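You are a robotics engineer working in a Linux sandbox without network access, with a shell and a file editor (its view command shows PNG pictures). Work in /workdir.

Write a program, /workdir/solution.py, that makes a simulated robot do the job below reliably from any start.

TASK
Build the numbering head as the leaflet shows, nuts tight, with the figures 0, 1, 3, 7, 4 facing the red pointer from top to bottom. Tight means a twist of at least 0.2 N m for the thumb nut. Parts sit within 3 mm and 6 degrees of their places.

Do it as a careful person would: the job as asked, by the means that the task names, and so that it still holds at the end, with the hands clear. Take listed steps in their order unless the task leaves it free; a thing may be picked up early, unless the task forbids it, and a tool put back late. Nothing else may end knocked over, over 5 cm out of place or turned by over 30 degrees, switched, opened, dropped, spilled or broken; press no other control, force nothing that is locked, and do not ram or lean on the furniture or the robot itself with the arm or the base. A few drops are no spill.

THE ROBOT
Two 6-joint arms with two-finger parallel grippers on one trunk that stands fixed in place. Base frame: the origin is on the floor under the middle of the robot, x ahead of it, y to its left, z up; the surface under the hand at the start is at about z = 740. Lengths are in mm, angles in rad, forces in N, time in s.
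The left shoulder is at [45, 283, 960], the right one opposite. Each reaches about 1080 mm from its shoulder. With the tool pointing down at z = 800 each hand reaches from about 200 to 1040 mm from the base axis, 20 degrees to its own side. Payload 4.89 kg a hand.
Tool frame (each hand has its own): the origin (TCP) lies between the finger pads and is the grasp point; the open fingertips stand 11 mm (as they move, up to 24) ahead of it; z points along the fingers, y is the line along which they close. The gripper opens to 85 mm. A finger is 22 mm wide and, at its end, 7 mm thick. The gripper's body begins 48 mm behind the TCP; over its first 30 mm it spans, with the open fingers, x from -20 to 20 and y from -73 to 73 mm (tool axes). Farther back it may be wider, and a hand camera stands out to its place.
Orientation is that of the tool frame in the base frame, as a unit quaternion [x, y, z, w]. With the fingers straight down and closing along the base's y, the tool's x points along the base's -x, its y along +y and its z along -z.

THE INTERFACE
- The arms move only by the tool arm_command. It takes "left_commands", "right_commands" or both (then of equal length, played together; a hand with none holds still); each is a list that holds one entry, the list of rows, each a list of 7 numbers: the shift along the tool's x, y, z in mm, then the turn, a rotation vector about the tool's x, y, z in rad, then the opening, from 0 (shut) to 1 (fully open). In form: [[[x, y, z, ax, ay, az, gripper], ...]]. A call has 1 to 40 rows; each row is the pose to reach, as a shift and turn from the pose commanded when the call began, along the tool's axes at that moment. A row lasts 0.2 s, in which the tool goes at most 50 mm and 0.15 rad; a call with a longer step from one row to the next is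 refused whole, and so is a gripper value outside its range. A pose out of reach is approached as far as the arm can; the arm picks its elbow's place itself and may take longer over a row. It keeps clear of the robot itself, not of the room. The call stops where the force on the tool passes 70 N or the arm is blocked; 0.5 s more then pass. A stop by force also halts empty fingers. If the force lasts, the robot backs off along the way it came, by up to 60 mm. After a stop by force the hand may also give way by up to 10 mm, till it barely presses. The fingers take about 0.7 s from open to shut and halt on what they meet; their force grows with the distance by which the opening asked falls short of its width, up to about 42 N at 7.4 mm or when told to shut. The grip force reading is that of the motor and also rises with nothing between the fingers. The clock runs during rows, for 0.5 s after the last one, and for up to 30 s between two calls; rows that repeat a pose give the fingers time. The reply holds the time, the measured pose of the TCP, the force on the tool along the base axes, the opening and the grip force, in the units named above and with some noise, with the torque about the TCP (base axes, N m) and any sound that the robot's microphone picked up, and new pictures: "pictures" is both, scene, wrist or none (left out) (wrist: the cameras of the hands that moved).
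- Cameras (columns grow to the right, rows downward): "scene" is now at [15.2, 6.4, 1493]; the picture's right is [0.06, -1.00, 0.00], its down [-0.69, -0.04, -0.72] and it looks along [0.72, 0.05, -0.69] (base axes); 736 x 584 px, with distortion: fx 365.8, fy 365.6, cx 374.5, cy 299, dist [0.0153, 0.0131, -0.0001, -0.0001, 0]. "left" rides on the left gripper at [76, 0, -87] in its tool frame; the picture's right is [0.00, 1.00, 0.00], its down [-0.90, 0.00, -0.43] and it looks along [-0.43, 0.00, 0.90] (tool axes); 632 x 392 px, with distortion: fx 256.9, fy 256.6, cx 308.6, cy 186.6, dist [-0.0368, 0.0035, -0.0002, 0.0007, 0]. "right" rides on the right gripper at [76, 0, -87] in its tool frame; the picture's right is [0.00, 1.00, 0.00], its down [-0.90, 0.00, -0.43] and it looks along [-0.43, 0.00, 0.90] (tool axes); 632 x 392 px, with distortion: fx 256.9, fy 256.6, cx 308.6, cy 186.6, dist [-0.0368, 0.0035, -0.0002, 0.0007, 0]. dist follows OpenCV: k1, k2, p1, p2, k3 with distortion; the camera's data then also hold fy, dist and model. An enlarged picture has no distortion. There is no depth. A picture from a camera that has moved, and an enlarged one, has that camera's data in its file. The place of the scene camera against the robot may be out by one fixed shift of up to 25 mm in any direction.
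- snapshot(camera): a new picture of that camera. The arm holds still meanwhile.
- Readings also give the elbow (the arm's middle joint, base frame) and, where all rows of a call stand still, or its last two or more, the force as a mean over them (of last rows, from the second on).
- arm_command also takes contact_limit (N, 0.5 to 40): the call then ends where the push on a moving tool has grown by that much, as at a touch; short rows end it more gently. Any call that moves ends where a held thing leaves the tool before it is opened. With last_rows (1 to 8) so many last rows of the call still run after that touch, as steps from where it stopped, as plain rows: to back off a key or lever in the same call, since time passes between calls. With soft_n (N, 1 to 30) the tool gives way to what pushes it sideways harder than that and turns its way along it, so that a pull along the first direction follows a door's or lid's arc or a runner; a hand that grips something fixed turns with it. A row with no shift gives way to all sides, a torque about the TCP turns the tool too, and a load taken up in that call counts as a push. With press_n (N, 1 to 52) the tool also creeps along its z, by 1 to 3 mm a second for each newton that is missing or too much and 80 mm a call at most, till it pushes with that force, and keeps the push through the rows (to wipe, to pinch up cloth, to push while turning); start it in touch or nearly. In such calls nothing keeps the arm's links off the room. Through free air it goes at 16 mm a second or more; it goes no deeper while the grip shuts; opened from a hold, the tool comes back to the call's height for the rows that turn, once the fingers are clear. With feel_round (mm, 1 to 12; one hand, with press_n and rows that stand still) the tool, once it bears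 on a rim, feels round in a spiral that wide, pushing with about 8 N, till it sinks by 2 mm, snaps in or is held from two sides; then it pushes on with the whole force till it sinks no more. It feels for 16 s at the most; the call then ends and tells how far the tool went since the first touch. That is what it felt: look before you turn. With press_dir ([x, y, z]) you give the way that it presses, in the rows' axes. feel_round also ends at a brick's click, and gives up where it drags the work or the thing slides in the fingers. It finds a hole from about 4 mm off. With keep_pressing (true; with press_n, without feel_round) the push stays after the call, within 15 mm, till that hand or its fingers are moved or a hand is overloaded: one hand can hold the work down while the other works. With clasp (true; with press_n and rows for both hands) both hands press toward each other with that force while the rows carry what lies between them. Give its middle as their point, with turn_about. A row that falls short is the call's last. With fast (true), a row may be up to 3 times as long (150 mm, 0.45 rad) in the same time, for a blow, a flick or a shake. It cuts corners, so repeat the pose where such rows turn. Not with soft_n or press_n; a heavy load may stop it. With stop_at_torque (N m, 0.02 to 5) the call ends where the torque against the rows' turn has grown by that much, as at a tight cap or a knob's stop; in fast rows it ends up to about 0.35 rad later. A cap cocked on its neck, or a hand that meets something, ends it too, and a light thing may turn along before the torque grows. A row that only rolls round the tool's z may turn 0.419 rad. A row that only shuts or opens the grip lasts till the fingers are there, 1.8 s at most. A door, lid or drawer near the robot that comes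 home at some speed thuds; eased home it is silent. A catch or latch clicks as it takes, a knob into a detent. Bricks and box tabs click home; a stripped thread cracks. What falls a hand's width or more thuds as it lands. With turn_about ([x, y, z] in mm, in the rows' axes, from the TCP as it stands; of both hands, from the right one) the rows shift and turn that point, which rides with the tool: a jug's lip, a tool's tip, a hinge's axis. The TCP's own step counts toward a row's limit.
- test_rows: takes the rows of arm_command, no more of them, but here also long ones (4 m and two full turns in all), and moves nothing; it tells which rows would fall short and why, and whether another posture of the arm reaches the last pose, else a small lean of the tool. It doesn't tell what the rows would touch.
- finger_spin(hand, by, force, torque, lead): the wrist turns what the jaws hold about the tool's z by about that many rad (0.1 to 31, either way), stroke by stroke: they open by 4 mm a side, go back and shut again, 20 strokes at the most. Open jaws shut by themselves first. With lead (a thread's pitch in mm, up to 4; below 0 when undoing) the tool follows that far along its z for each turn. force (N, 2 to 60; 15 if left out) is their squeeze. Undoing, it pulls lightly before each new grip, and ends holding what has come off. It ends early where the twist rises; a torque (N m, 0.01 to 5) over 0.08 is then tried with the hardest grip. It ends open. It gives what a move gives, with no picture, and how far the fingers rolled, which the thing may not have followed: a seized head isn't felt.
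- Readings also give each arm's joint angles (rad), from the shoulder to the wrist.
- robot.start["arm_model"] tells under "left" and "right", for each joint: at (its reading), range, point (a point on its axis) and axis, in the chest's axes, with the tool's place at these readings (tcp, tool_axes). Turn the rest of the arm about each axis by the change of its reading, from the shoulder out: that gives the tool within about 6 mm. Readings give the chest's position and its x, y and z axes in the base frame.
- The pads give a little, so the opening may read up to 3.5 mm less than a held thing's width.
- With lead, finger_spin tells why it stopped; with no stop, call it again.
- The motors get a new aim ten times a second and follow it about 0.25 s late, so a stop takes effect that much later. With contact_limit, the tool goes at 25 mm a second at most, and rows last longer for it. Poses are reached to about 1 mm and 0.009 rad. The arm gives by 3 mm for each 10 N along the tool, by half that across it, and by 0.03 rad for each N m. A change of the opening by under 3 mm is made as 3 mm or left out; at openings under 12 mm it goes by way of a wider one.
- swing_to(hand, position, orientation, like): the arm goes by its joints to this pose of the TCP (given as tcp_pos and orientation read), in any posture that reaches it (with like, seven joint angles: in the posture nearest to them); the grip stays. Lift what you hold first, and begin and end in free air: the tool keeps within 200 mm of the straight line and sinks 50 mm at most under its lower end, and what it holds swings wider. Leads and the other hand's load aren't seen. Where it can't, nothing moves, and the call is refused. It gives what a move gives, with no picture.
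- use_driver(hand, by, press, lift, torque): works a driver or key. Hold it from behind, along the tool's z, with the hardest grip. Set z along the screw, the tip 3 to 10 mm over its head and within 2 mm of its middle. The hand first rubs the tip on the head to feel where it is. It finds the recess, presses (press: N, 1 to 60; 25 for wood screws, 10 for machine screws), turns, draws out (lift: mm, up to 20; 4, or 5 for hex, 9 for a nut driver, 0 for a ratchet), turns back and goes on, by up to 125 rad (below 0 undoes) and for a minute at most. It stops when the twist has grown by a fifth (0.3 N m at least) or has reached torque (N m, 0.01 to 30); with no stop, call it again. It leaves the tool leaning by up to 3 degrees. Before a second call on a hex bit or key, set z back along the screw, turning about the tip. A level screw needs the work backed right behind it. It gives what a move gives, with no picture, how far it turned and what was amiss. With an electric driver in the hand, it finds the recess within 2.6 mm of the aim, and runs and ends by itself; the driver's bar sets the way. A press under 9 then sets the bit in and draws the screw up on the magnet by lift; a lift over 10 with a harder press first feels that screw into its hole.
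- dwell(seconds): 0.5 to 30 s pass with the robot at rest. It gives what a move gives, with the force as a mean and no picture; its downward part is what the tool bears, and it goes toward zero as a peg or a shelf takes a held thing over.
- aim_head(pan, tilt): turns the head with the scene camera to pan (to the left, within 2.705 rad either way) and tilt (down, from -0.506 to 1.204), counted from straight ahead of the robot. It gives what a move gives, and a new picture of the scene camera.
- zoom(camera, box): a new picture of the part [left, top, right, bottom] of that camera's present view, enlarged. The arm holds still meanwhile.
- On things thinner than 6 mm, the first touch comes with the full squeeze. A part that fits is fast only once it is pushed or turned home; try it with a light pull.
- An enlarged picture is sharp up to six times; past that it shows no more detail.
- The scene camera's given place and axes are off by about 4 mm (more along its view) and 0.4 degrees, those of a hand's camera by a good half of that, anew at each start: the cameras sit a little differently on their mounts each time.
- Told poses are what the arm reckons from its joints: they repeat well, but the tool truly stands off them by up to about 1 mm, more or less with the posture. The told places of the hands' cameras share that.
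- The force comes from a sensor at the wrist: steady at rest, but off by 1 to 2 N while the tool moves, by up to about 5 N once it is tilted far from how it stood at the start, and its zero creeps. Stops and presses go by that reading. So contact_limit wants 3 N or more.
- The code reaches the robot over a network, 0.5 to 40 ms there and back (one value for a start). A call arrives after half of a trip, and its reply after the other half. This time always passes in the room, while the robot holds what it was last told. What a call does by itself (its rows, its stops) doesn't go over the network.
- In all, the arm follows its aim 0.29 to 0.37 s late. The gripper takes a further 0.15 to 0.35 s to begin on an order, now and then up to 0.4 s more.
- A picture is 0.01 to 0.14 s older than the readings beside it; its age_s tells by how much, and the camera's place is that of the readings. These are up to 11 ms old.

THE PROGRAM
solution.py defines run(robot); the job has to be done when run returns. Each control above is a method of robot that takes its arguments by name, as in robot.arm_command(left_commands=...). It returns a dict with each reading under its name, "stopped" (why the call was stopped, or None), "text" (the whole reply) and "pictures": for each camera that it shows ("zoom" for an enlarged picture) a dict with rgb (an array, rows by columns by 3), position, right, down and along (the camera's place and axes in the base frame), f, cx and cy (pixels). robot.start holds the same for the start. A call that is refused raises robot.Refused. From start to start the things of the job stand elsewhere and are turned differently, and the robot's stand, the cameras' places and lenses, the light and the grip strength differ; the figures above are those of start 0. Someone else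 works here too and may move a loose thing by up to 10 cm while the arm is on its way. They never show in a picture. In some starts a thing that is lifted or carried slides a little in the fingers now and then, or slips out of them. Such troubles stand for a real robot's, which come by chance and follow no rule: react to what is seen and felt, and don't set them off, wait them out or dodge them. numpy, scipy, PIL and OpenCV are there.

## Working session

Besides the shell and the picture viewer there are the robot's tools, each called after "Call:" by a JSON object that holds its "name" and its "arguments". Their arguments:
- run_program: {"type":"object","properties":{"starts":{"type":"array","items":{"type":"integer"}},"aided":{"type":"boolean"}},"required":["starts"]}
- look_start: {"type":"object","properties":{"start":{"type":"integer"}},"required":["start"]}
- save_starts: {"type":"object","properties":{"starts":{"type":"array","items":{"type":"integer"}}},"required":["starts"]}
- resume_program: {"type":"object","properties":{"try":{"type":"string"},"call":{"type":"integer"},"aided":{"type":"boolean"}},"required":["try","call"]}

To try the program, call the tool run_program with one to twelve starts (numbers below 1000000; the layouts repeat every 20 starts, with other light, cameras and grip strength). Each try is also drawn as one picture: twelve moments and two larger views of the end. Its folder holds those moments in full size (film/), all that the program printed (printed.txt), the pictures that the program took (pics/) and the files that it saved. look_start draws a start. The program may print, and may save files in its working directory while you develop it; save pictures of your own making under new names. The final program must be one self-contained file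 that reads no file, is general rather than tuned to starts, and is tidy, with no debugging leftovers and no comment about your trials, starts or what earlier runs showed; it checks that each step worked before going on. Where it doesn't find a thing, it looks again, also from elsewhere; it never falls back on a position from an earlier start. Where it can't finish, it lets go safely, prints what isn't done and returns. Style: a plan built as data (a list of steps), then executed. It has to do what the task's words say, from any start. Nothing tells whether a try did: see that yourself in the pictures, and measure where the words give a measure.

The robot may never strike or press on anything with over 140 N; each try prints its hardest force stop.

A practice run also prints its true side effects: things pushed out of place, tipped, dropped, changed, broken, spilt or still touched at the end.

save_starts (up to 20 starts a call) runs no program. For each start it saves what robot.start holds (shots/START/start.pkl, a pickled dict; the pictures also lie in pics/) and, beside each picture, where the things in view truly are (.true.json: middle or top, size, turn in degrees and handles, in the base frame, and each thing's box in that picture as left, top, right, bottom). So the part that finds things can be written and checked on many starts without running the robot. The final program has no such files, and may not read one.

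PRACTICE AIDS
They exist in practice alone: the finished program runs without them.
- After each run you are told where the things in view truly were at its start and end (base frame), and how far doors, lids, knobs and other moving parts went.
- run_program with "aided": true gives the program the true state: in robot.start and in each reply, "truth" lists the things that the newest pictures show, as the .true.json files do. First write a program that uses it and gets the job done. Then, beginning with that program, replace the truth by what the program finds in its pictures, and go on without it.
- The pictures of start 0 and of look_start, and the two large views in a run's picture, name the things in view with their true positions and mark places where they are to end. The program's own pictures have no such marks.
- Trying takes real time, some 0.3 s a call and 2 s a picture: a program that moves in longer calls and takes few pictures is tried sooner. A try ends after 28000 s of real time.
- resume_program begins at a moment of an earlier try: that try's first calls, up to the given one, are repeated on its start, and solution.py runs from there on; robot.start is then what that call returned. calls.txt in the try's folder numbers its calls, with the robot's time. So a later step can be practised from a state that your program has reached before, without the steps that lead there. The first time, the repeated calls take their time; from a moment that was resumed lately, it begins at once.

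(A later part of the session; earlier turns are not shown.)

```bash
cd /workdir && cut -c1-260 runs/011_start0/log.txt | sed -n '/put on the sleeve/,$p' | grep -v 'grasp\|survey' | head -64
```

```text
230 t387 STEP put on the sleeve
233 t392 part sleeve[862.88 -26.48 793.63] y5.1 a[ 0.1 -0. ] 0.77
235 t394 part sleeve[862.9  -26.31 794.17] y2.4 a[ 0.2 -0. ] 0.71
237 t398 grip [-0.44 -0.22  0.02] 16.80 [-0.5, 0.6, 0.1]
240 t402 base base[ 747.73 -119.43  748.96] y-172.0 a[ 0. -0.] 0.79
241 t402 held sleeve[-4.28  0.13 33.39] y15.7 a[8.7 0.3] 0.63 sleeve[-3.92  0.   33.72] y15.7 a[8.4 0.2]
243 t405 over [  0.65  -0.21 117.55]
244 t407 stopped arm_command stopped in row 3 (left hand): the force on the tool changed by as much
244 t407 lowered 845.45 [ 0.45 -0.11 87.45] [-0.7, 0.8, 0.7]
245 t417 felt [-0.65 -0.21  7.15] None
249 t421 base base[ 747.83 -119.68  749.1 ] y-172.0 a[0. 0.] 0.70
250 t421 seat sleeve[ 786.98 -114.49  802.64] y-172.8 a[0.1 0. ] 0.56 sleeve[ 787.5  -114.12  803.  ] y-172.0 a[0. 0.]
250 t421 STEP put on the top cheek
253 t427 part cheek[637.51 103.73 743.01] y65.1 a[-0.1  0. ] 0.80
255 t429 part cheek[637.26 103.66 743.37] y65.1 a[0.1 0.2] 0.75
257 t432 grip [0.04 0.44 0.27] 26.00 [-0.9, 0.6, 2.2]
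260 t437 base base[ 747.64 -119.45  749.08] y-172.0 a[ 0.1 -0.1] 0.93
261 t437 held cheek[-0.79  0.16 22.59] y0.0 a[0.8 0.1] 0.59 cheek[-0.61  0.   22.23] y0.1 a[0.5 0.1]
263 t440 over [ 0.52 -0.36 27.4 ]
264 t442 lowered 847.80 [ 0.62 -0.56 -0.2 ] [-0.4, 0.5, 0.0]
267 t444 base base[ 747.57 -119.65  749.09] y-172.0 a[ 0.1 -0.1] 0.85
268 t444 seat cheek[ 761.21 -118.75  850.7 ] y-172.1 a[ 0.1 -0. ] 0.59 cheek[ 760.63 -118.01  852.  ] y-172.0 a[0. 0.]
268 t444 STEP put on the rear nut
273 t458 part nut[ 655.04 -322.31  745.71] y0.0 a[ 0.3 -0.3] 0.83
275 t460 part nut[ 654.52 -322.16  746.41] y-0.1 a[-0.   0.1] 0.68
277 t464 grip [ 0.18 -0.44 -0.33] 24.10 [0.3, 0.2, 0.7]
280 t469 base base[ 748.5  -120.17  748.81] y-172.3 a[-0.1  0.2] 0.88
281 t469 held nut[ 0.55  0.07 18.5 ] y165.2 a[ 0.2 -0. ] 0.54 nut[ 0.22  0.   18.59] y165.2 a[ 0.2 -0.1]
283 t472 over [-0.05  0.1  12.61]
284 t473 stopped arm_command stopped in row 2 (right hand): the force on the tool changed by as muc
284 t473 lowered 862.51 [ 0.05 -0.   -0.09] [0.2, 0.6, 0.7]
287 t476 base base[ 748.46 -120.41  748.94] y-172.2 a[-0.1  0.1] 0.79
288 t476 seat nut[ 788.27 -114.75  869.41] y-171.7 a[0.1 0.2] 0.66 nut[ 787.93 -114.74  869.6 ] y-172.2 a[0. 0.]
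288 t476 STEP tighten the rear nut
290 t478 base base[ 748.92 -119.87  748.83] y-172.3 a[-0.2  0.1] 0.87
291 t478 seat nut[ 788.42 -114.25  869.32] y-173.3 a[-0.3  0.1] 0.72 nut[ 788.07 -114.31  863.  ] y-172.3 a[0. 0.]
293 t543 spin [ 787.9 -114.3  887.7] ['fingers rolled: 16.005', 'strokes: 7']
294 t609 spin [ 787.6 -114.1  884.2] ['fingers rolled: 16.005', 'strokes: 7']
295 t645 stopped finger_spin the twist at the wrist rose to the torque asked for
295 t645 spin [ 788.7 -113.9  883.1] ['fingers rolled: 5.271', 'strokes: 5', 'stopped: the twist at the wrist rose to the torque asked for']
297 t647 base base[ 748.67 -120.16  749.01] y-172.2 a[-0.2  0. ] 0.87
298 t647 seat nut[ 788.26 -114.51  862.09] y-172.1 a[0.1 0.1] 0.75 nut[ 787.95 -114.63  863.  ] y-172.2 a[0. 0.]
298 t647 STEP put on the front nut
301 t654 part nut[ 703.25 -352.79  746.29] y-0.1 a[-0.1 -0.2] 0.83
303 t656 part nut[ 703.32 -352.65  746.49] y-0.1 a[-0.1 -0.1] 0.78
305 t661 grip [ 0.48 -0.35 -0.43] 25.50 [0.4, 0.8, 0.5]
307 t664 stopped arm_command stopped in row 10 (right hand): the held thing left the tool; the comm
307 t664 TROUBLE the thumb nut slipped out of the fingers
316 t682 base base[ 748.92 -119.44  748.57] y-172.1 a[-0.2 -0.3] 0.81
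317 t682 seat nut[ 734.51 -122.19  871.57] y-171.6 a[-0.  -0.1] 0.09 nut[ 734.64 -121.9   869.6 ] y-172.1 a[0. 0.]
318 t682 seat nut[ 734.92 -122.18  873.87] y-172.3 a[-0.1 -0.1] 0.09 nut[ 734.64 -121.9   869.6 ] y-172.1 a[0. 0.]
320 t686 base base[ 749.06 -120.82  748.09] y-172.0 a[-0.1  0.1] 0.72
321 t686 seat nut[ 734.98 -123.    868.83] y-170.8 a[-0.2 -0.4] 0.10 nut[ 734.88 -122.54  869.6 ] y-172.0 a[0. 0.]
322 t686 seat nut[ 735.03 -122.97  868.88] y-171.7 a[-0.1 -0.4] 0.09 nut[ 734.88 -122.54  869.6 ] y-172.0 a[0. 0.]
325 t693 part nut[ 603.95 -313.57  744.22] y-0.5 a[0.1 0.2] 0.44
325 t693 TROUBLE the thumb nut isn't where it was
333 t709 base base[ 748.76 -119.33  748.47] y-172.1 a[-0.1 -0.2] 0.81
334 t709 seat nut[ 735.08 -121.96  869.63] y-172.4 a[ 0.3 -0. ] 0.10 nut[ 734.63 -121.72  869.6 ] y-172.1 a[0. 0.]
335 t709 seat nut[ 734.84 -121.98  873.99] y-172.4 a[-0.2 -0.1] 0.10 nut[ 734.63 -121.72  869.6 ] y-172.1 a[0. 0.]
337 t714 base base[ 748.79 -120.39  748.33] y-172.0 a[-0.2  0.1] 0.71
338 t714 seat nut[ 734.71 -122.57  869.13] y-172.0 a[-0.3  0. ] 0.08 nut[ 734.6  -122.21  869.6 ] y-172.0 a[0. 0.]
339 t714 seat nut[ 734.68 -122.64  869.06] y-172.6 a[ 0. -0.] 0.08 nut[ 734.6  -122.21  869.6 ] y-172.0 a[0. 0.]
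342 t720 part nut[ 603.84 -313.69  744.09] y1.6 a[0.3 0.3] 0.45
342 t720 TROUBLE the thumb nut isn't where it was
```

```bash
cd /workdir && ls && ls dev runs && wc -l dev/p*.py
```

```text
build.sh
cam.py
dev
lay.py
pics
runs
sheet.py
shots
solution.py
start0
dev:
dbg.py
debug_tail.py
e1.py
e2.py
e3.py
e4.py
e5.py
e6.py
final.py
lib0.py
p1_head.py
p2_geom.py
p3_shapes.py
p4_vision.py
p5_survey.py
p6_arm.py
p7_bench.py
p8_plan.py
p9_job.py
sol.py
t1.py
t2.py
t3.py
t4.py
t5.py
t6.py
t7.py
t8.py
tools.py

runs:
002_start0
003_start0
004_start0
006_start0
007_start0
008_start1
008_start2
008_start3
008_start4
008_start5
008_start6
009_start14
009_start15
009_start18
009_start3
009_start5
009_start6
009_start7
010_start0
011_start0
   15 dev/p1_head.py
   42 dev/p2_geom.py
  155 dev/p3_shapes.py
  167 dev/p4_vision.py
  133 dev/p5_survey.py
  222 dev/p6_arm.py
  281 dev/p7_bench.py
  141 dev/p8_plan.py
  360 dev/p9_job.py
 1516 total
```

```bash
cd /workdir && cat dev/p1_head.py dev/p2_geom.py dev/p3_shapes.py dev/p4_vision.py
```

```text
"""Builds the numbering head: five rings and figure discs, sleeve, cheek, two nuts.

Things are first found with the head camera, then measured with a hand camera by
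fitting their known outlines to the picture.  A tool pose is [x, y, z, yaw, tilt]:
yaw turns about the vertical, tilt about the line along which the fingers close.
Lengths are in mm, angles in rad.
"""
from dataclasses import dataclass, field
from functools import cached_property, lru_cache
from itertools import combinations

import cv2
import numpy as np
from scipy.spatial.transform import Rotation

# ---------------------------------------------------------------- geometry

UP = np.array([0.0, 0.0, 1.0])
norm = np.linalg.norm


class Trouble(Exception):
    """A step did not go as planned; the table has to be looked at again."""


def unit(vector):
    return vector / norm(vector, axis=-1, keepdims=True)


def wrap(angle):
    return (angle + np.pi) % (2 * np.pi) - np.pi


def heading(angle):
    return np.array([np.cos(angle), np.sin(angle), 0.0])


def bearing(vector):
    return np.arctan2(vector[1], vector[0])


def turn(rotation_vector):
    return cv2.Rodrigues(np.asarray(rotation_vector, float))[0]


def tool_axes(pose):
    """The tool's axes as columns; with tilt > 0 the fingers lean away from the camera."""
    ahead = heading(pose[3])
    along = np.sin(pose[4]) * ahead - np.cos(pose[4]) * UP
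    across = -np.cos(pose[4]) * ahead - np.sin(pose[4]) * UP
    return np.column_stack([across, heading(pose[3] + np.pi / 2), along])


def shifted(pose, shift):
    return np.concatenate([pose[:3] + shift, pose[3:]])


# ---------------------------------------------------------------- the parts

def circle(radius, count=48):
    angles = np.arange(count) * 2 * np.pi / count
    return radius * np.column_stack([np.cos(angles), np.sin(angles)])


def polygon(corners, spacing):
    """The outline through the corners, with points put in between."""
    corners = np.asarray(corners, float)
    return np.vstack([np.linspace(a, b, int(np.ceil(norm(b - a) / spacing)), endpoint=False)
                      for a, b in zip(corners, np.roll(corners, -1, axis=0))])


def rectangle(length, width, spacing):
    return polygon(np.array([[1, 1], [-1, 1], [-1, -1], [1, -1]]) * [length / 2, width / 2], spacing)


def at_height(outline, z):
    return np.column_stack([outline, np.full(len(outline), float(z))])


def sides(outline, z):
    """Middle points and directions of the pieces of a closed outline."""
    start = at_height(outline, z)
    end = np.roll(start, -1, axis=0)
    return (start + end) / 2, unit(end - start)


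def uprights(xy, low, high):
    """Points and directions along a line parallel to z."""
    heights = np.arange(low + 1.5, high - 1, 3.0)
    return np.array([[*xy, z] for z in heights]).reshape(-1, 3), np.tile(UP, (len(heights), 1))


def joined(edges):
    return tuple(np.vstack(column) for column in zip(*edges))


@dataclass(eq=False)
class Shape:
    """A prism about z, centred on its origin; its lowest part may be a narrower foot."""
    name: str
    outline: np.ndarray
    height: float
    width: float
    colour: str
    holes: tuple = ()
    faces: int = 0
    foot: float = 0.0

    def edges(self, eye):
        """Points and directions of the edges that can be seen from eye."""
        found, top, bottom = [], self.height / 2, self.foot - self.height / 2
        for sign, z in ((1, top), (-1, bottom)):
            points, along = sides(self.outline, z)
            facing = np.sum((eye - points) * np.cross(along, UP), axis=1) > 0
            if sign * (eye[2] - z) > 0:
                found.append((points, along))
                found += [sides(circle(radius, 32) + [x, 0], z) for x, radius in self.holes]
            else:
                found.append((points[facing], along[facing]))
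        for corner in self.outline[facing != np.roll(facing, 1)]:
            found.append(uprights(corner, bottom, top))
        return joined(found)

    def corners(self):
        return np.vstack([at_height(self.outline, sign * self.height / 2) for sign in (1, -1)])

    @cached_property
    def skin(self):
        """Points all over its top and sides, for keeping clear of it."""
        spacing = max(4.0, self.width / 30)
        x, y = np.meshgrid(*(np.arange(-limit, limit, spacing) for limit in self.outline.max(axis=0)))
        inside = [cv2.pointPolygonTest(np.float32(self.outline), xy, False) > 0 for xy in zip(x.flat, y.flat)]
        levels = np.linspace(self.height / 2, -self.height / 2, int(self.height / 6) + 1)
        return np.vstack([at_height(np.column_stack([x.flat, y.flat])[inside], self.height / 2)]
                         + [at_height(self.outline[::2], z) for z in levels])


class BaseShape(Shape):
    """The plate with its pointer and posts; x runs towards the pointer."""

    def edges(self, eye):
        top = self.height / 2
        points, along = sides(self.outline, top)
        outward = np.cross(along, UP)
        facing = np.sum((eye - points) * outward, axis=1) > 0
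        core = points - FILLET * outward - UP * np.where(facing, self.height - FILLET, FILLET)[:, None]
        graze = unit(np.cross(along, eye - core))
        graze *= np.sign(np.sum(graze * (core - [0, 0, 0]), axis=1))[:, None]
        found = [(core + FILLET * graze, along), sides(polygon(POINTER, 2.0), top + 1)]
        tip = top + POST_HEIGHT
        for x, radius in POSTS.values():
            side = unit(np.cross(UP, eye - [x, 0, 0]))[:2]
            for sign in (1, -1):
                found.append(uprights([x, 0] + sign * radius * side, top + 20, tip - THREAD_LENGTH))
                found.append(uprights([x, 0] + sign * THREAD_RADIUS * side, tip - THREAD_LENGTH, tip - 1))
            found.append(sides(circle(TIP_RADIUS, 24) + [x, 0], tip))
        return joined(found)


FILLET = 3.5
POINTER = [(41.0, 0.0), (60.0, -9.0), (60.0, 9.0)]
POSTS = {"front": (14.0, 5.0), "rear": (-40.0, 3.95)}
POST_HEIGHT, THREAD_LENGTH, THREAD_RADIUS, TIP_RADIUS = 111.0, 20.0, 4.0, 3.0

BASE = BaseShape("base", rectangle(130, 110, 4.0), 18, 110, "green")
RING = Shape("spacer ring", circle(13), 5, 26, "brass", ((0, 5.3),))
NUT = Shape("thumb nut", circle(13), 14, 26, "brass", ((0, 4.3),), foot=4)
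SLEEVE = Shape("distance sleeve", circle(9), 90, 18, "black", ((0, 4.5),))
CHEEK = Shape("top cheek", rectangle(86, 26, 2.5), 8, 26, "green", ((-27, 4.85), (27, 4.85)), faces=2)
DISC = Shape("figure disc", polygon(circle(24.2, 20)[1::2], 2.5), 13, 46.8, "white", ((0, 5.3),), faces=10)
POST = Shape("post", circle(5, 16), POST_HEIGHT, 10, "steel")
BOARD = Shape("spacer board", rectangle(300, 60, 2.5), 8, 60, "wood")
RAIL = Shape("rail", rectangle(290, 14, 2.0), 8, 14, "wood")
STAND = Shape("peg stand", circle(35), 10, 70, "wood")
PEG = Shape("peg", circle(4, 16), 20, 8, "wood")
LEAFLET = Shape("leaflet", rectangle(298, 421, 6.0), 2, 421, "white")

TABLE_Z = 740.0
PLATE_Z = TABLE_Z + BASE.height
TIP_Z = PLATE_Z + POST_HEIGHT
RAIL_Z = TABLE_Z + BOARD.height + RAIL.height
RING_PITCH = 60.0
LEAFLET_LEAN = 0.48


@dataclass(eq=False)
class Thing:
    shape: Shape
    centre: np.ndarray
    axes: np.ndarray = field(default_factory=lambda: np.eye(3))

    @property
    def yaw(self):
        return bearing(self.axes[:, 0])

    def place(self, points):
        return np.asarray(points, float) @ self.axes.T + self.centre

    def local(self, points):
        return (points - self.centre) @ self.axes

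    def corners(self):
        return self.place(self.shape.corners())

    def distance(self, other):
        return norm((self.centre - other.centre)[:2])


def standing(shape, spot, floor=TABLE_Z, yaw=0.0):
    return Thing(shape, np.array([spot[0], spot[1], floor + shape.height / 2]), turn(yaw * UP))


# ---------------------------------------------------------------- measuring in pictures

class View:
    """A camera without distortion; axes holds its right, down and along as columns."""

    def __init__(self, picture, eye=None, axes=None):
        self.rgb = picture["rgb"]
        self.eye = np.array(picture["position"] if eye is None else eye, float)
        self.axes = camera_axes(picture) if axes is None else axes
        self.f, self.middle = picture["f"], np.array([picture["cx"], picture["cy"]])
        self.size = np.array(self.rgb.shape[1::-1])
        self.cover = np.zeros(self.rgb.shape[:2], np.float32)
        self.smooth = cv2.GaussianBlur(self.rgb.astype(np.float32), (0, 0), 1.0)
        self.edge_maps = lru_cache(maxsize=4)(self.find_edges)

    def project(self, points):
        seen = (points - self.eye) @ self.axes
        return self.middle + self.f * seen[..., :2] / np.maximum(seen[..., 2:], 1.0)

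    def box_round(self, points):
        """The zoom box that holds the points."""
        pixels = np.clip(self.project(points), 0, self.size)
        low = np.minimum(np.floor(pixels.min(axis=0)), self.size - 24)
        return [int(v) for v in (*low, *np.maximum(np.ceil(pixels.max(axis=0)), low + 24))]

    def hide(self, points):
        """Leaves out of all measuring what lies behind the convex body with these corners."""
        pixels = np.clip(self.project(points), -2e4, 2e4).astype(np.int32)
        body = cv2.fillConvexPoly(np.zeros_like(self.cover), cv2.convexHull(pixels), float(points[:, 2].max()))
        self.cover = np.maximum(self.cover, cv2.dilate(body, np.ones((5, 5))))

    def shows(self, points):
        pixels = self.project(points)
        inside = np.all((pixels >= 2) & (pixels < self.size - 3), axis=-1)
        return inside & (points[..., 2] > sample(self.cover, pixels, cv2.INTER_NEAREST))

    def find_edges(self, blur, count=8):
        """For each of count directions, how clearly there is an edge across it."""
        image = cv2.GaussianBlur(self.smooth, (0, 0), blur)
        gx, gy = (cv2.Sobel(image, -1, dx, 1 - dx) * blur / 8 for dx in (1, 0))
        xx, xy, yy = (np.sum(a * b, axis=2) for a, b in ((gx, gx), (gx, gy), (gy, gy)))
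        maps = []
        for angle in np.arange(count) * np.pi / count:
            c, s = np.cos(angle), np.sin(angle)
            across = np.maximum(c * c * xx + 2 * c * s * xy + s * s * yy, 0)
            maps.append(np.sqrt(across) * across / (xx + yy + 1e-3) / (np.sqrt(xx + yy) + 12))
        return np.array(maps, np.float32)


def camera_axes(picture):
    return Rotation.from_matrix(np.column_stack([picture[k] for k in ("right", "down", "along")])).as_matrix()


def sample(image, pixels, how=cv2.INTER_LINEAR):
    flat = pixels.reshape(-1, pixels.shape[-2], 2).astype(np.float32)
    return cv2.remap(image, flat, None, how).reshape(pixels.shape[:-1] + image.shape[2:])


def seen_edges(view, thing):
    """The thing's edge points in space, their pixels and the edge normals in the picture."""
    points, along = thing.shape.edges(thing.local(view.eye))
    pixels = view.project(thing.place(points))
    tangent = unit(view.project(thing.place(points + 0.1 * along)) - pixels + 1e-9)
    return thing.place(points), pixels, tangent[:, ::-1] * [1, -1]


def search(view, guesses, span, plane=None, keep=4):
    """Slides each guess by up to span in a plane; returns those that lie best on edges."""
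    plane = np.eye(3)[:2] if plane is None else plane
    pixel = norm(guesses[0].centre - view.eye) / view.f
    step = max(span / 20, 2.5 * pixel)
    maps = view.edge_maps(round(0.7 * step / pixel))
    ticks = np.arange(-np.ceil(span / step), np.ceil(span / step) + 1) * step
    shifts = np.stack(np.meshgrid(ticks, ticks), axis=-1) @ plane
    peaks = []
    for guess in guesses:
        points, _, normals = seen_edges(view, guess)
        way = np.round(np.arctan2(normals[:, 1], normals[:, 0]) / np.pi * len(maps)).astype(int) % len(maps)
        points = points + shifts[:, :, None]
        column, row = np.moveaxis(np.clip(np.round(view.project(points)), 0, view.size - 1).astype(int), -1, 0)
        score = np.where(view.shows(points), maps[way, row, column], 0.15).mean(axis=-1)
        for i, j in zip(*np.nonzero(score >= cv2.dilate(score, np.ones((3, 3))))):
            peaks.append((score[i, j], Thing(guess.shape, guess.centre + shifts[i, j], guess.axes)))
    return [thing for _, thing in sorted(peaks, key=lambda peak: -peak[0])[:keep]], step / pixel


def edge_offsets(view, pixels, normals, window):
    """How far along each normal the nearest clear edge lies, and how clear it is."""
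    offsets = np.arange(-window - 1.5, window + 1.6, 0.5)
    line = pixels[:, None] + offsets[:, None] * normals[:, None]
    aside = normals[:, None, ::-1] * [1, -1]
    profile = sum(sample(view.smooth, line + k * aside) for k in (-2, 0, 2)) / 3
    slope = norm(profile[:, 2:] - profile[:, :-2], axis=-1)
    before, here, after = slope[:, :-2], slope[:, 1:-1], slope[:, 2:]
    offsets = offsets[2:-2]
    clearness = np.where((here >= before) & (here > after), here ** 2 / (here ** 2 + 16), 0)
    best = np.argmax(clearness * here ** 0.3 * np.exp(-(offsets / window) ** 2), axis=1)
    before, here, after, clearness = (a[np.arange(len(best)), best] for a in (before, here, after, clearness))
    between = np.clip(0.5 * (before - after) / np.minimum(before - 2 * here + after, -1e-6), -0.5, 0.5)
    return offsets[best] + 0.5 * between, clearness


def refine(view, guess, slack, frame, window):
    """Fits a thing to the picture's edges; returns it and the share of its edges that agree.

    slack tells how far it may be expected to shift along and turn about the frame's axes.
    """
    thing, state = guess, np.zeros(6)
    for window in np.geomspace(max(window, 4.0), 2.0, 7):
        points, pixels, normals = seen_edges(view, thing)
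        shown = view.shows(points)
        if shown.sum() < max(20, 0.25 * len(shown)):
            return thing, 0.0
        points, pixels, normals = points[shown], pixels[shown], normals[shown]
        offsets, clearness = edge_offsets(view, pixels, normals, window)
        moves = [*frame.T, *(np.cross(axis, points - thing.centre) for axis in frame.T)]
        slopes = np.column_stack([np.sum((view.project(points + 1e-3 * move) - pixels) * normals, axis=1)
                                  for move in moves]) * 1e3
        change = np.zeros(6)
        for _ in range(4):
            weight = clearness / (1 + ((offsets - slopes @ change) / (0.4 * window)) ** 2) ** 2
            weighted = slopes.T * weight * 2 / window
            change = np.linalg.solve(weighted @ slopes + np.diag(slack ** -2.0),
                                     weighted @ offsets - state / slack ** 2)
        state += change
        thing = Thing(guess.shape, guess.centre + frame @ state[:3], turn(frame @ state[3:]) @ guess.axes)
    return thing, float(np.mean(clearness * np.exp(-((offsets - slopes @ change) / 1.2) ** 2)))


def measure(view, guesses, span, slack, frame=np.eye(3), plane=None):
    """The best fit near any of the guesses, and the share of its edges that agree."""
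    starts, window = search(view, guesses, span, plane)
    fits = [refine(view, start, np.array(slack, float), frame, 2 * window) for start in starts]
    return max(fits, key=lambda fit: fit[1])


def drawn_figures():
    """The figures 0 to 9 as they are printed on a disc, 4 pixels to the mm."""
    cells = np.zeros((10, 40, 30), np.float32)
    for figure, cell in enumerate(cells):
        page = cv2.putText(np.zeros((150, 150), np.uint8), str(figure), (20, 120), cv2.FONT_HERSHEY_SIMPLEX, 4, 1, 15)
        left, top, width, height = cv2.boundingRect(page)
        half = 6 if figure == 1 else 11
        cell[4:36, 15 - half:15 + half] = cv2.resize(page[top:top + height, left:left + width], (2 * half, 32))
        cell[:] = cv2.GaussianBlur(cell, (0, 0), 1.5)
    return cells.reshape(10, -1)


FIGURES = drawn_figures()
FIGURE_STEP = np.pi / 5


def read_disc(view, disc):
    """The disc with its x turned to the figure 0, and how much better that fits than any other way."""
    out, aside = np.meshgrid(17.5 + (np.arange(40) - 19.5) / 4, (np.arange(30) - 14.5) / 4, indexing="ij")
    cell = np.column_stack([out.ravel(), aside.ravel(), np.full(out.size, DISC.height / 2)])
    points = np.array([disc.place(cell @ turn(k * FIGURE_STEP * UP).T) for k in range(10)])
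    shown = view.shows(points).all(axis=1)
    if shown.sum() < 4:
        return disc, 0.0
    ink, drawn = (unit(cells - cells.mean(axis=1, keepdims=True) + 1e-6)
                  for cells in (-sample(view.smooth, view.project(points)).sum(axis=2), FIGURES))
    scores = np.array([np.sum(ink * np.roll(drawn, k, axis=0), axis=1)[shown].mean() for k in range(10)])
    second, best = np.argsort(scores)[-2:]
    return Thing(DISC, disc.centre, disc.axes @ turn(best * FIGURE_STEP * UP)), float(scores[best] - scores[second])
```

```bash
cd /workdir && cat dev/p5_survey.py dev/p6_arm.py
```

```text
# ---------------------------------------------------------------- finding things on the table

CELL = 2.0
GRID = np.stack(np.meshgrid(np.arange(450, 1300, CELL), np.arange(-900, 900, CELL), [0.0], indexing="ij"), -1)[:, :, 0]


def colours(view, table):
    """Which pixels have which of the things' colours, judged against the table's own."""
    logs = np.log(view.smooth + 8)
    tint = np.dstack([logs[..., 0] - logs[..., 1], logs[..., 1] - logs[..., 2], logs.mean(axis=2)])
    points = GRID + TABLE_Z * UP
    wood = np.median(sample(tint, view.project(points))[table & view.shows(points)], axis=0)
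    red, yellow, light = np.moveaxis(tint - wood, 2, 0)
    return {"wood": (abs(red) < 0.07) & (abs(yellow) < 0.1) & (light > -0.7),
            "white": (red < -0.08) & (red > -0.32) & (yellow < -0.13) & (light > -0.7),
            "green": (red < -0.3) & (light < 0.2),
            "brass": (yellow > 0.33) & (light > -1.3),
            "black": light < -1.1}


class TableMap:
    """The colours that some views show, laid out as if seen from straight above."""

    def __init__(self, views, table=None):
        ahead = (abs(GRID[..., 0] - 820) < 140) & (abs(GRID[..., 1]) < 450)
        self.views = views
        self.colours = [colours(view, ahead if table is None else table) for view in views]
        self.table = table
        if table is None:
            wood = largest_patch(self.layer("wood", TABLE_Z), 12)
            middle, size, angle = cv2.minAreaRect(cv2.findNonZero(wood))
            corners = cv2.boxPoints((middle, (size[0] - 20 / CELL, size[1] - 20 / CELL), angle))
            self.table = cv2.fillConvexPoly(np.zeros_like(wood), corners.astype(np.int32), 1) > 0

    def layer(self, colour, z):
        """Where the colour is seen, if it lies at that height."""
        points, found = GRID + z * UP, np.zeros(GRID.shape[:2], bool)
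        for view, classes in zip(self.views, self.colours):
            seen = sample(classes[colour].astype(np.uint8), view.project(points), cv2.INTER_NEAREST) > 0
            found |= seen & view.shows(points)
        return found.astype(np.uint8)

    def hide(self, points):
        for view in self.views:
            view.hide(points)

    def shows(self, thing):
        return any(view.shows(thing.corners()).mean() > 0.8 for view in self.views)

    def best_view(self, thing):
        return max(self.views, key=lambda view: view.shows(thing.corners()).mean()
                   - 0.1 * norm(view.project(thing.centre) / view.size - 0.5))

    def leaflet(self):
        """The leaflet, found by its white foot; it leans back from there."""
        found = self.matches("white", TABLE_Z, rectangle(40, LEAFLET.width + 6, 50), np.arange(-8, 9) * 0.025, 0.25)
        if not found:
            raise Trouble("the leaflet isn't seen")
        spot, yaw = found[0]
        axes = turn(yaw * UP) @ turn([0, LEAFLET_LEAN - np.pi / 2, 0])
        foot = spot + TABLE_Z * UP - 22 * heading(yaw)
        return Thing(LEAFLET, foot + LEAFLET.outline[:, 0].max() * axes[:, 0], axes)

    def base(self):
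        """Where the plate of the base lies, roughly."""
        share = cv2.blur(self.layer("green", PLATE_Z - 5).astype(np.float32), (65, 65)) * self.table
        if share.max() < 0.4:
            raise Trouble("the base isn't seen")
        return GRID.reshape(-1, 3)[share.argmax()]

    def matches(self, colour, z, outline, yaws=(0.0,), least=0.35):
        """Places and yaws at which the colour fills an outline but not the band round it."""
        layer, half = self.layer(colour, z).astype(np.float32), int(norm(outline, axis=1).max() / CELL) + 10
        scores = []
        for yaw in yaws:
            corners = np.round((at_height(outline, 0) @ turn(yaw * UP).T)[:, 1::-1] / CELL + half)
            inside = cv2.fillConvexPoly(np.zeros((2 * half + 1,) * 2, np.float32), corners.astype(np.int32), 1)
            band = cv2.dilate(inside, np.ones((15, 15))) - inside
            scores.append(cv2.filter2D(layer, -1, inside / inside.sum() - band / band.sum()))
        best, score = np.argmax(scores, axis=0), np.max(scores, axis=0) * self.table
        return [(GRID[at], yaws[best[at]]) for at in peaks(score, least, 1.7 * outline.max())]

    def sleeves(self):
        """Places where something black stands upright."""
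        points = GRID + (TABLE_Z + 15) * UP
        shares = []
        for view, classes in zip(self.views, self.colours):
            black = cv2.blur(classes["black"].astype(np.float32), (5, 5))
            column = np.mean([sample(black, view.project(points + z * UP)) for z in range(-5, 86, 10)], axis=0)
            shares.append(column * self.table * view.shows(points))
        return [GRID[at] for at in peaks(np.max(shares, axis=0), 0.6, 150)]

    def parts(self, base):
        """All loose parts that are seen, each with the place it was seen from."""
        groups = [[standing(DISC, spot, yaw=yaw) for yaw in (0, 0.21, 0.42)]
                  for spot, _ in self.matches("white", TABLE_Z + DISC.height, circle(22))]
        groups += [[standing(RING, spot, RAIL_Z), standing(NUT, spot)]
                   for spot, _ in self.matches("brass", TABLE_Z + NUT.height, RING.outline)]
        groups += [[standing(SLEEVE, spot, TABLE_Z + STAND.height)] for spot in self.sleeves()]
        found = [self.fit(group) for group in groups]
        self.hide(base.corners())
        found += [self.fit([standing(CHEEK, spot, yaw=yaw + more) for more in (-0.1, 0, 0.1)])
                  for spot, yaw in self.matches("green", TABLE_Z + CHEEK.height, CHEEK.outline, HALF_TURN)]
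        return [(thing, eye) for thing, eye, quality in found if quality > 0.38]

    def fit(self, guesses):
        view = self.best_view(guesses[0])
        thing, quality = measure(view, guesses, 12, LYING_FLAT)
        return thing, view.eye, quality


HALF_TURN = np.arange(18) * np.pi / 18
LYING_FLAT = (5, 5, 0.1, 0.001, 0.001, 0.1)


def largest_patch(mask, narrowest):
    """The largest connected patch of the mask, without its thin offshoots."""
    mask = cv2.morphologyEx(mask, cv2.MORPH_OPEN, np.ones((int(narrowest / CELL) | 1,) * 2))
    count, labels, stats, _ = cv2.connectedComponentsWithStats(mask)
    if count < 2:
        raise Trouble("the table isn't seen")
    return (labels == 1 + stats[1:, cv2.CC_STAT_AREA].argmax()).astype(np.uint8)


def peaks(score, least, apart):
    """The grid cells where the score is highest, no two of them close together."""
    score, found = cv2.GaussianBlur(score.astype(np.float32), (0, 0), 1.0), []
    while score.max() > least and len(found) < 12:
        found.append(np.unravel_index(score.argmax(), score.shape))
        cv2.circle(score, (int(found[-1][1]), int(found[-1][0])), int(apart / CELL), 0, cv2.FILLED)
    return found


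# ---------------------------------------------------------------- the arms

FULL_OPENING = 85.0
PAD_HALF_WIDTH = 11.0
EYE_IN_TOOL = np.array([75.6, 0.0, -86.6])
TOOL_LENGTH, WRIST_LENGTH, WRIST_OFFSET, LINK_RADIUS = 242.0, 100.0, 134.0, 55.0
STRETCH, ROLL = 806.0, 2.95
ROW_SHIFT, ROW_TURN, ROWS_A_CALL = 25.0, 0.12, 25
TOUCH_FORCE = 6.0


def fingertip(opening):
    """How far the fingertips stand ahead of the TCP."""
    return np.interp(opening, [17, 25, 36, 46, 59, 72, 85], [24, 23.6, 22.8, 21.5, 18.9, 15.5, 11])


def gripper_boxes(opening):
    """Lowest and highest corners of boxes that hold the gripper's half with y > 0."""
    tip, pad = fingertip(opening), opening / 2
    return np.array([[[-PAD_HALF_WIDTH, pad, tip - 8], [PAD_HALF_WIDTH, pad + 8, tip]],
                     [[-PAD_HALF_WIDTH, pad, tip - 36], [PAD_HALF_WIDTH, pad + 15, tip - 8]],
                     [[-20, pad, -78], [20, pad + 31, tip - 36]],
                     [[-20, 8, -55], [20, pad + 8, tip - 40]],
                     [[-20, 0, -78], [20, 45, -48]],
                     [[-40, 0, -TOOL_LENGTH], [40, 45, -78]],
                     [[38, 0, -125], [98, 25, -78]],
                     [[-63, 0, -135], [-38, 30, -75]]])


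def box_corners(boxes):
    return np.stack([boxes[:, choice, range(3)] for choice in np.ndindex(2, 2, 2)], axis=1)


def line(start, end):
    """Poses a row apart, up to end."""
    way = end - start
    rows = int(max(norm(way[:3]) / ROW_SHIFT, norm(way[3:]) / ROW_TURN)) + 1
    return list(np.linspace(start, end, rows + 1)[1:])


def path_through(poses):
    return [pose for start, end in zip(poses, poses[1:]) if norm(end - start) > 1e-6 for pose in line(start, end)]


def in_tool(thing, pose):
    axes = tool_axes(pose)
    return Thing(thing.shape, (thing.centre - pose[:3]) @ axes, axes.T @ thing.axes)


class Controls:
    """The robot's controls, with the latest readings."""

    def __init__(self, robot):
        self.robot, self.readings = robot, robot.start

    def call(self, control, **arguments):
        try:
            reply = getattr(self.robot, control)(**arguments)
        except self.robot.Refused as refusal:
            raise Trouble(f"{control} was refused: {refusal}") from refusal
        if "left_tcp_pos" in reply:
            self.readings = reply
        return reply

    def zoom(self, camera, whole, points):
        return self.call("zoom", camera=camera, box=whole.box_round(points))["pictures"]["zoom"]


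class Arm:
    def __init__(self, controls, side):
        start = controls.robot.start
        self.controls, self.side, self.sign = controls, side, 1 if side == "left" else -1
        self.shoulder = np.add(start["chest position"], start["arm_model"][side]["point"][0])
        self.lens = start["pictures"][side]
        self.eye, self.camera_axes = EYE_IN_TOOL, self.axes.T @ camera_axes(self.lens)
        self.home = np.array([560.0, self.shoulder[1], 1160.0, 0.0, 0.0])
        self.asked_opening = FULL_OPENING
        self.held = None

    def reading(self, name):
        return self.controls.readings[f"{self.side}_{name}"]

    @property
    def position(self):
        return np.array(self.reading("tcp_pos"))

    @property
    def axes(self):
        return Rotation.from_quat(self.reading("orientation")).as_matrix()

    @property
    def opening(self):
        return float(self.reading("opening"))

    @property
    def pose(self):
        axes = self.axes
        yaw = bearing(axes[:, 1]) - np.pi / 2
        return self.unwound(np.array([*self.position, yaw, np.arctan2(axes[:, 2] @ heading(yaw), -axes[2, 2])]))

    def from_tool(self, thing):
        return Thing(thing.shape, self.position + self.axes @ thing.centre, self.axes @ thing.axes)

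    def to_tool(self, thing):
        return Thing(thing.shape, (thing.centre - self.position) @ self.axes, self.axes.T @ thing.axes)

    # What the arm can reach, and how near it comes to things.

    def posture(self, pose):
        """The bearing of the arm's plane, the wrist's outer and inner joint, and the tool's roll."""
        axes = tool_axes(pose)
        outer = pose[:3] - TOOL_LENGTH * axes[:, 2]
        away = outer - self.shoulder
        swing = bearing(away) + self.sign * np.arcsin(min(1, WRIST_OFFSET / norm(away[:2])))
        link = unit(np.cross(axes[:, 2], heading(swing + np.pi / 2)))
        return swing, outer, outer - WRIST_LENGTH * link, np.arctan2(link @ axes[:, 1], -link @ axes[:, 0])

    def unwound(self, pose):
        swing = self.posture(pose)[0]
        return np.array([*pose[:3], swing + wrap(pose[3] - swing), pose[4]])

    def shortfall(self, pose):
        swing, _, inner, _ = self.posture(pose)
        return np.hypot((inner - self.shoulder) @ heading(swing), inner[2] - self.shoulder[2]) - STRETCH

    def reaches(self, pose):
        swing, _, _, roll = self.posture(pose)
        return self.shortfall(pose) <= 0 and max(abs(roll), abs(wrap(pose[3] - swing))) <= ROLL

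    def drawn_in(self, pose, by=0.0):
        """The pose moved towards the shoulder by that much, and on till it is within reach."""
        inward = heading(bearing(self.shoulder - pose[:3]))
        for _ in range(5):
            pose = shifted(pose, inward * by)
            by = max(0.0, self.shortfall(pose))
        return pose

    def boxes(self, opening, held=None):
        boxes = gripper_boxes(opening)
        if held is None:
            return boxes
        corners = held.corners()
        return np.concatenate([boxes, [[corners.min(axis=0), corners.max(axis=0)]]])

    def underside(self, pose, opening, held=None):
        """The height of the lowest point of the gripper and of what it holds."""
        return pose[2] + np.min(box_corners(self.boxes(opening, held)) @ tool_axes(pose)[2])

    def gaps(self, pose, obstacles, opening, held=None):
        """The distance from the hand and forearm to each obstacle, and from all but the fingers to the table."""
        axes, boxes = tool_axes(pose), self.boxes(opening, held)
        swing, outer, inner, _ = self.posture(pose)
        forearm = inner + self.sign * WRIST_OFFSET * heading(swing + np.pi / 2)
        links = np.vstack([outer, inner, np.linspace(forearm, (3 * forearm + self.shoulder) / 4, 4)])
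        gaps = [pose[2] + np.min(box_corners(boxes[2:8]) @ axes[2]) - TABLE_Z]
        for points in obstacles:
            gap = 100.0
            local = (points - pose[:3]) @ axes
            local = local[np.sum((local + 70 * UP) ** 2, axis=1) < 165 ** 2]
            if len(local):
                local[:, 1] = abs(local[:, 1])
                outside = np.maximum(np.maximum(boxes[:, None, 0] - local, local - boxes[:, None, 1]), 0)
                gap = np.sqrt(np.sum(outside ** 2, axis=-1).min())
            high = points[points[:, 2] > links[:, 2].min() - LINK_RADIUS - 30]
            if len(high):
                gap = min(gap, norm(high[:, None] - links, axis=-1).min() - LINK_RADIUS)
            gaps.append(gap)
        return np.array(gaps)

    # Moving and looking.

    def play(self, rows, **options):
        """Runs the rows; tells whether they were ended early, as the options asked."""
        rows = [[float(value) for value in (*row, self.asked_opening / FULL_OPENING)] for row in rows]
        stopped = self.controls.call("arm_command", **{f"{self.side}_commands": [rows]}, **options)["stopped"]
        if self.held is not None and ("left the tool" in (stopped or "") or self.opening < self.held.shape.width - 6):
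            name, self.held = self.held.shape.name, None
            raise Trouble(f"the {name} slipped out of the fingers")
        if stopped and not options:
            raise Trouble(f"the {self.side} arm was stopped: {stopped}")
        return bool(stopped)

    def follow(self, poses, **options):
        poses = [*poses, poses[-1]]
        for first in range(0, len(poses), ROWS_A_CALL):
            position, axes = self.position, self.axes
            rows = [[*((pose[:3] - position) @ axes), *Rotation.from_matrix(axes.T @ tool_axes(pose)).as_rotvec()]
                    for pose in poses[first:first + ROWS_A_CALL]]
            if self.play(rows, **options):
                return True
        if norm(self.position - poses[-1][:3]) > 6:
            raise Trouble(f"the {self.side} arm didn't get there")
        return False

    def go(self, pose):
        self.follow(line(self.pose, pose))

    def touch(self, pose, force=TOUCH_FORCE):
        """Goes slowly towards the pose; tells whether it met something on the way."""
        return self.follow(line(self.pose, pose), contact_limit=force)

    def rise(self, height):
        self.go(self.drawn_in(shifted(self.pose, height * UP)))

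    def set_opening(self, opening):
        if opening != self.asked_opening:
            self.asked_opening = opening
            self.play(np.zeros((2, 6)))

    def view(self, points, past_gripper=True):
        """An enlarged picture of the points from this hand's camera."""
        eye, axes = self.position + self.axes @ self.eye, self.axes @ self.camera_axes
        view = View(self.controls.zoom(self.side, View(self.lens, eye, axes), points), eye, axes)
        if past_gripper:
            for corners in box_corners(gripper_boxes(self.opening)[:3]):
                for mirror in (1, -1):
                    view.hide(self.position + (corners * [1, mirror, 1]) @ self.axes.T)
            if self.held is not None:
                view.hide(self.from_tool(self.held).corners())
        return view
```

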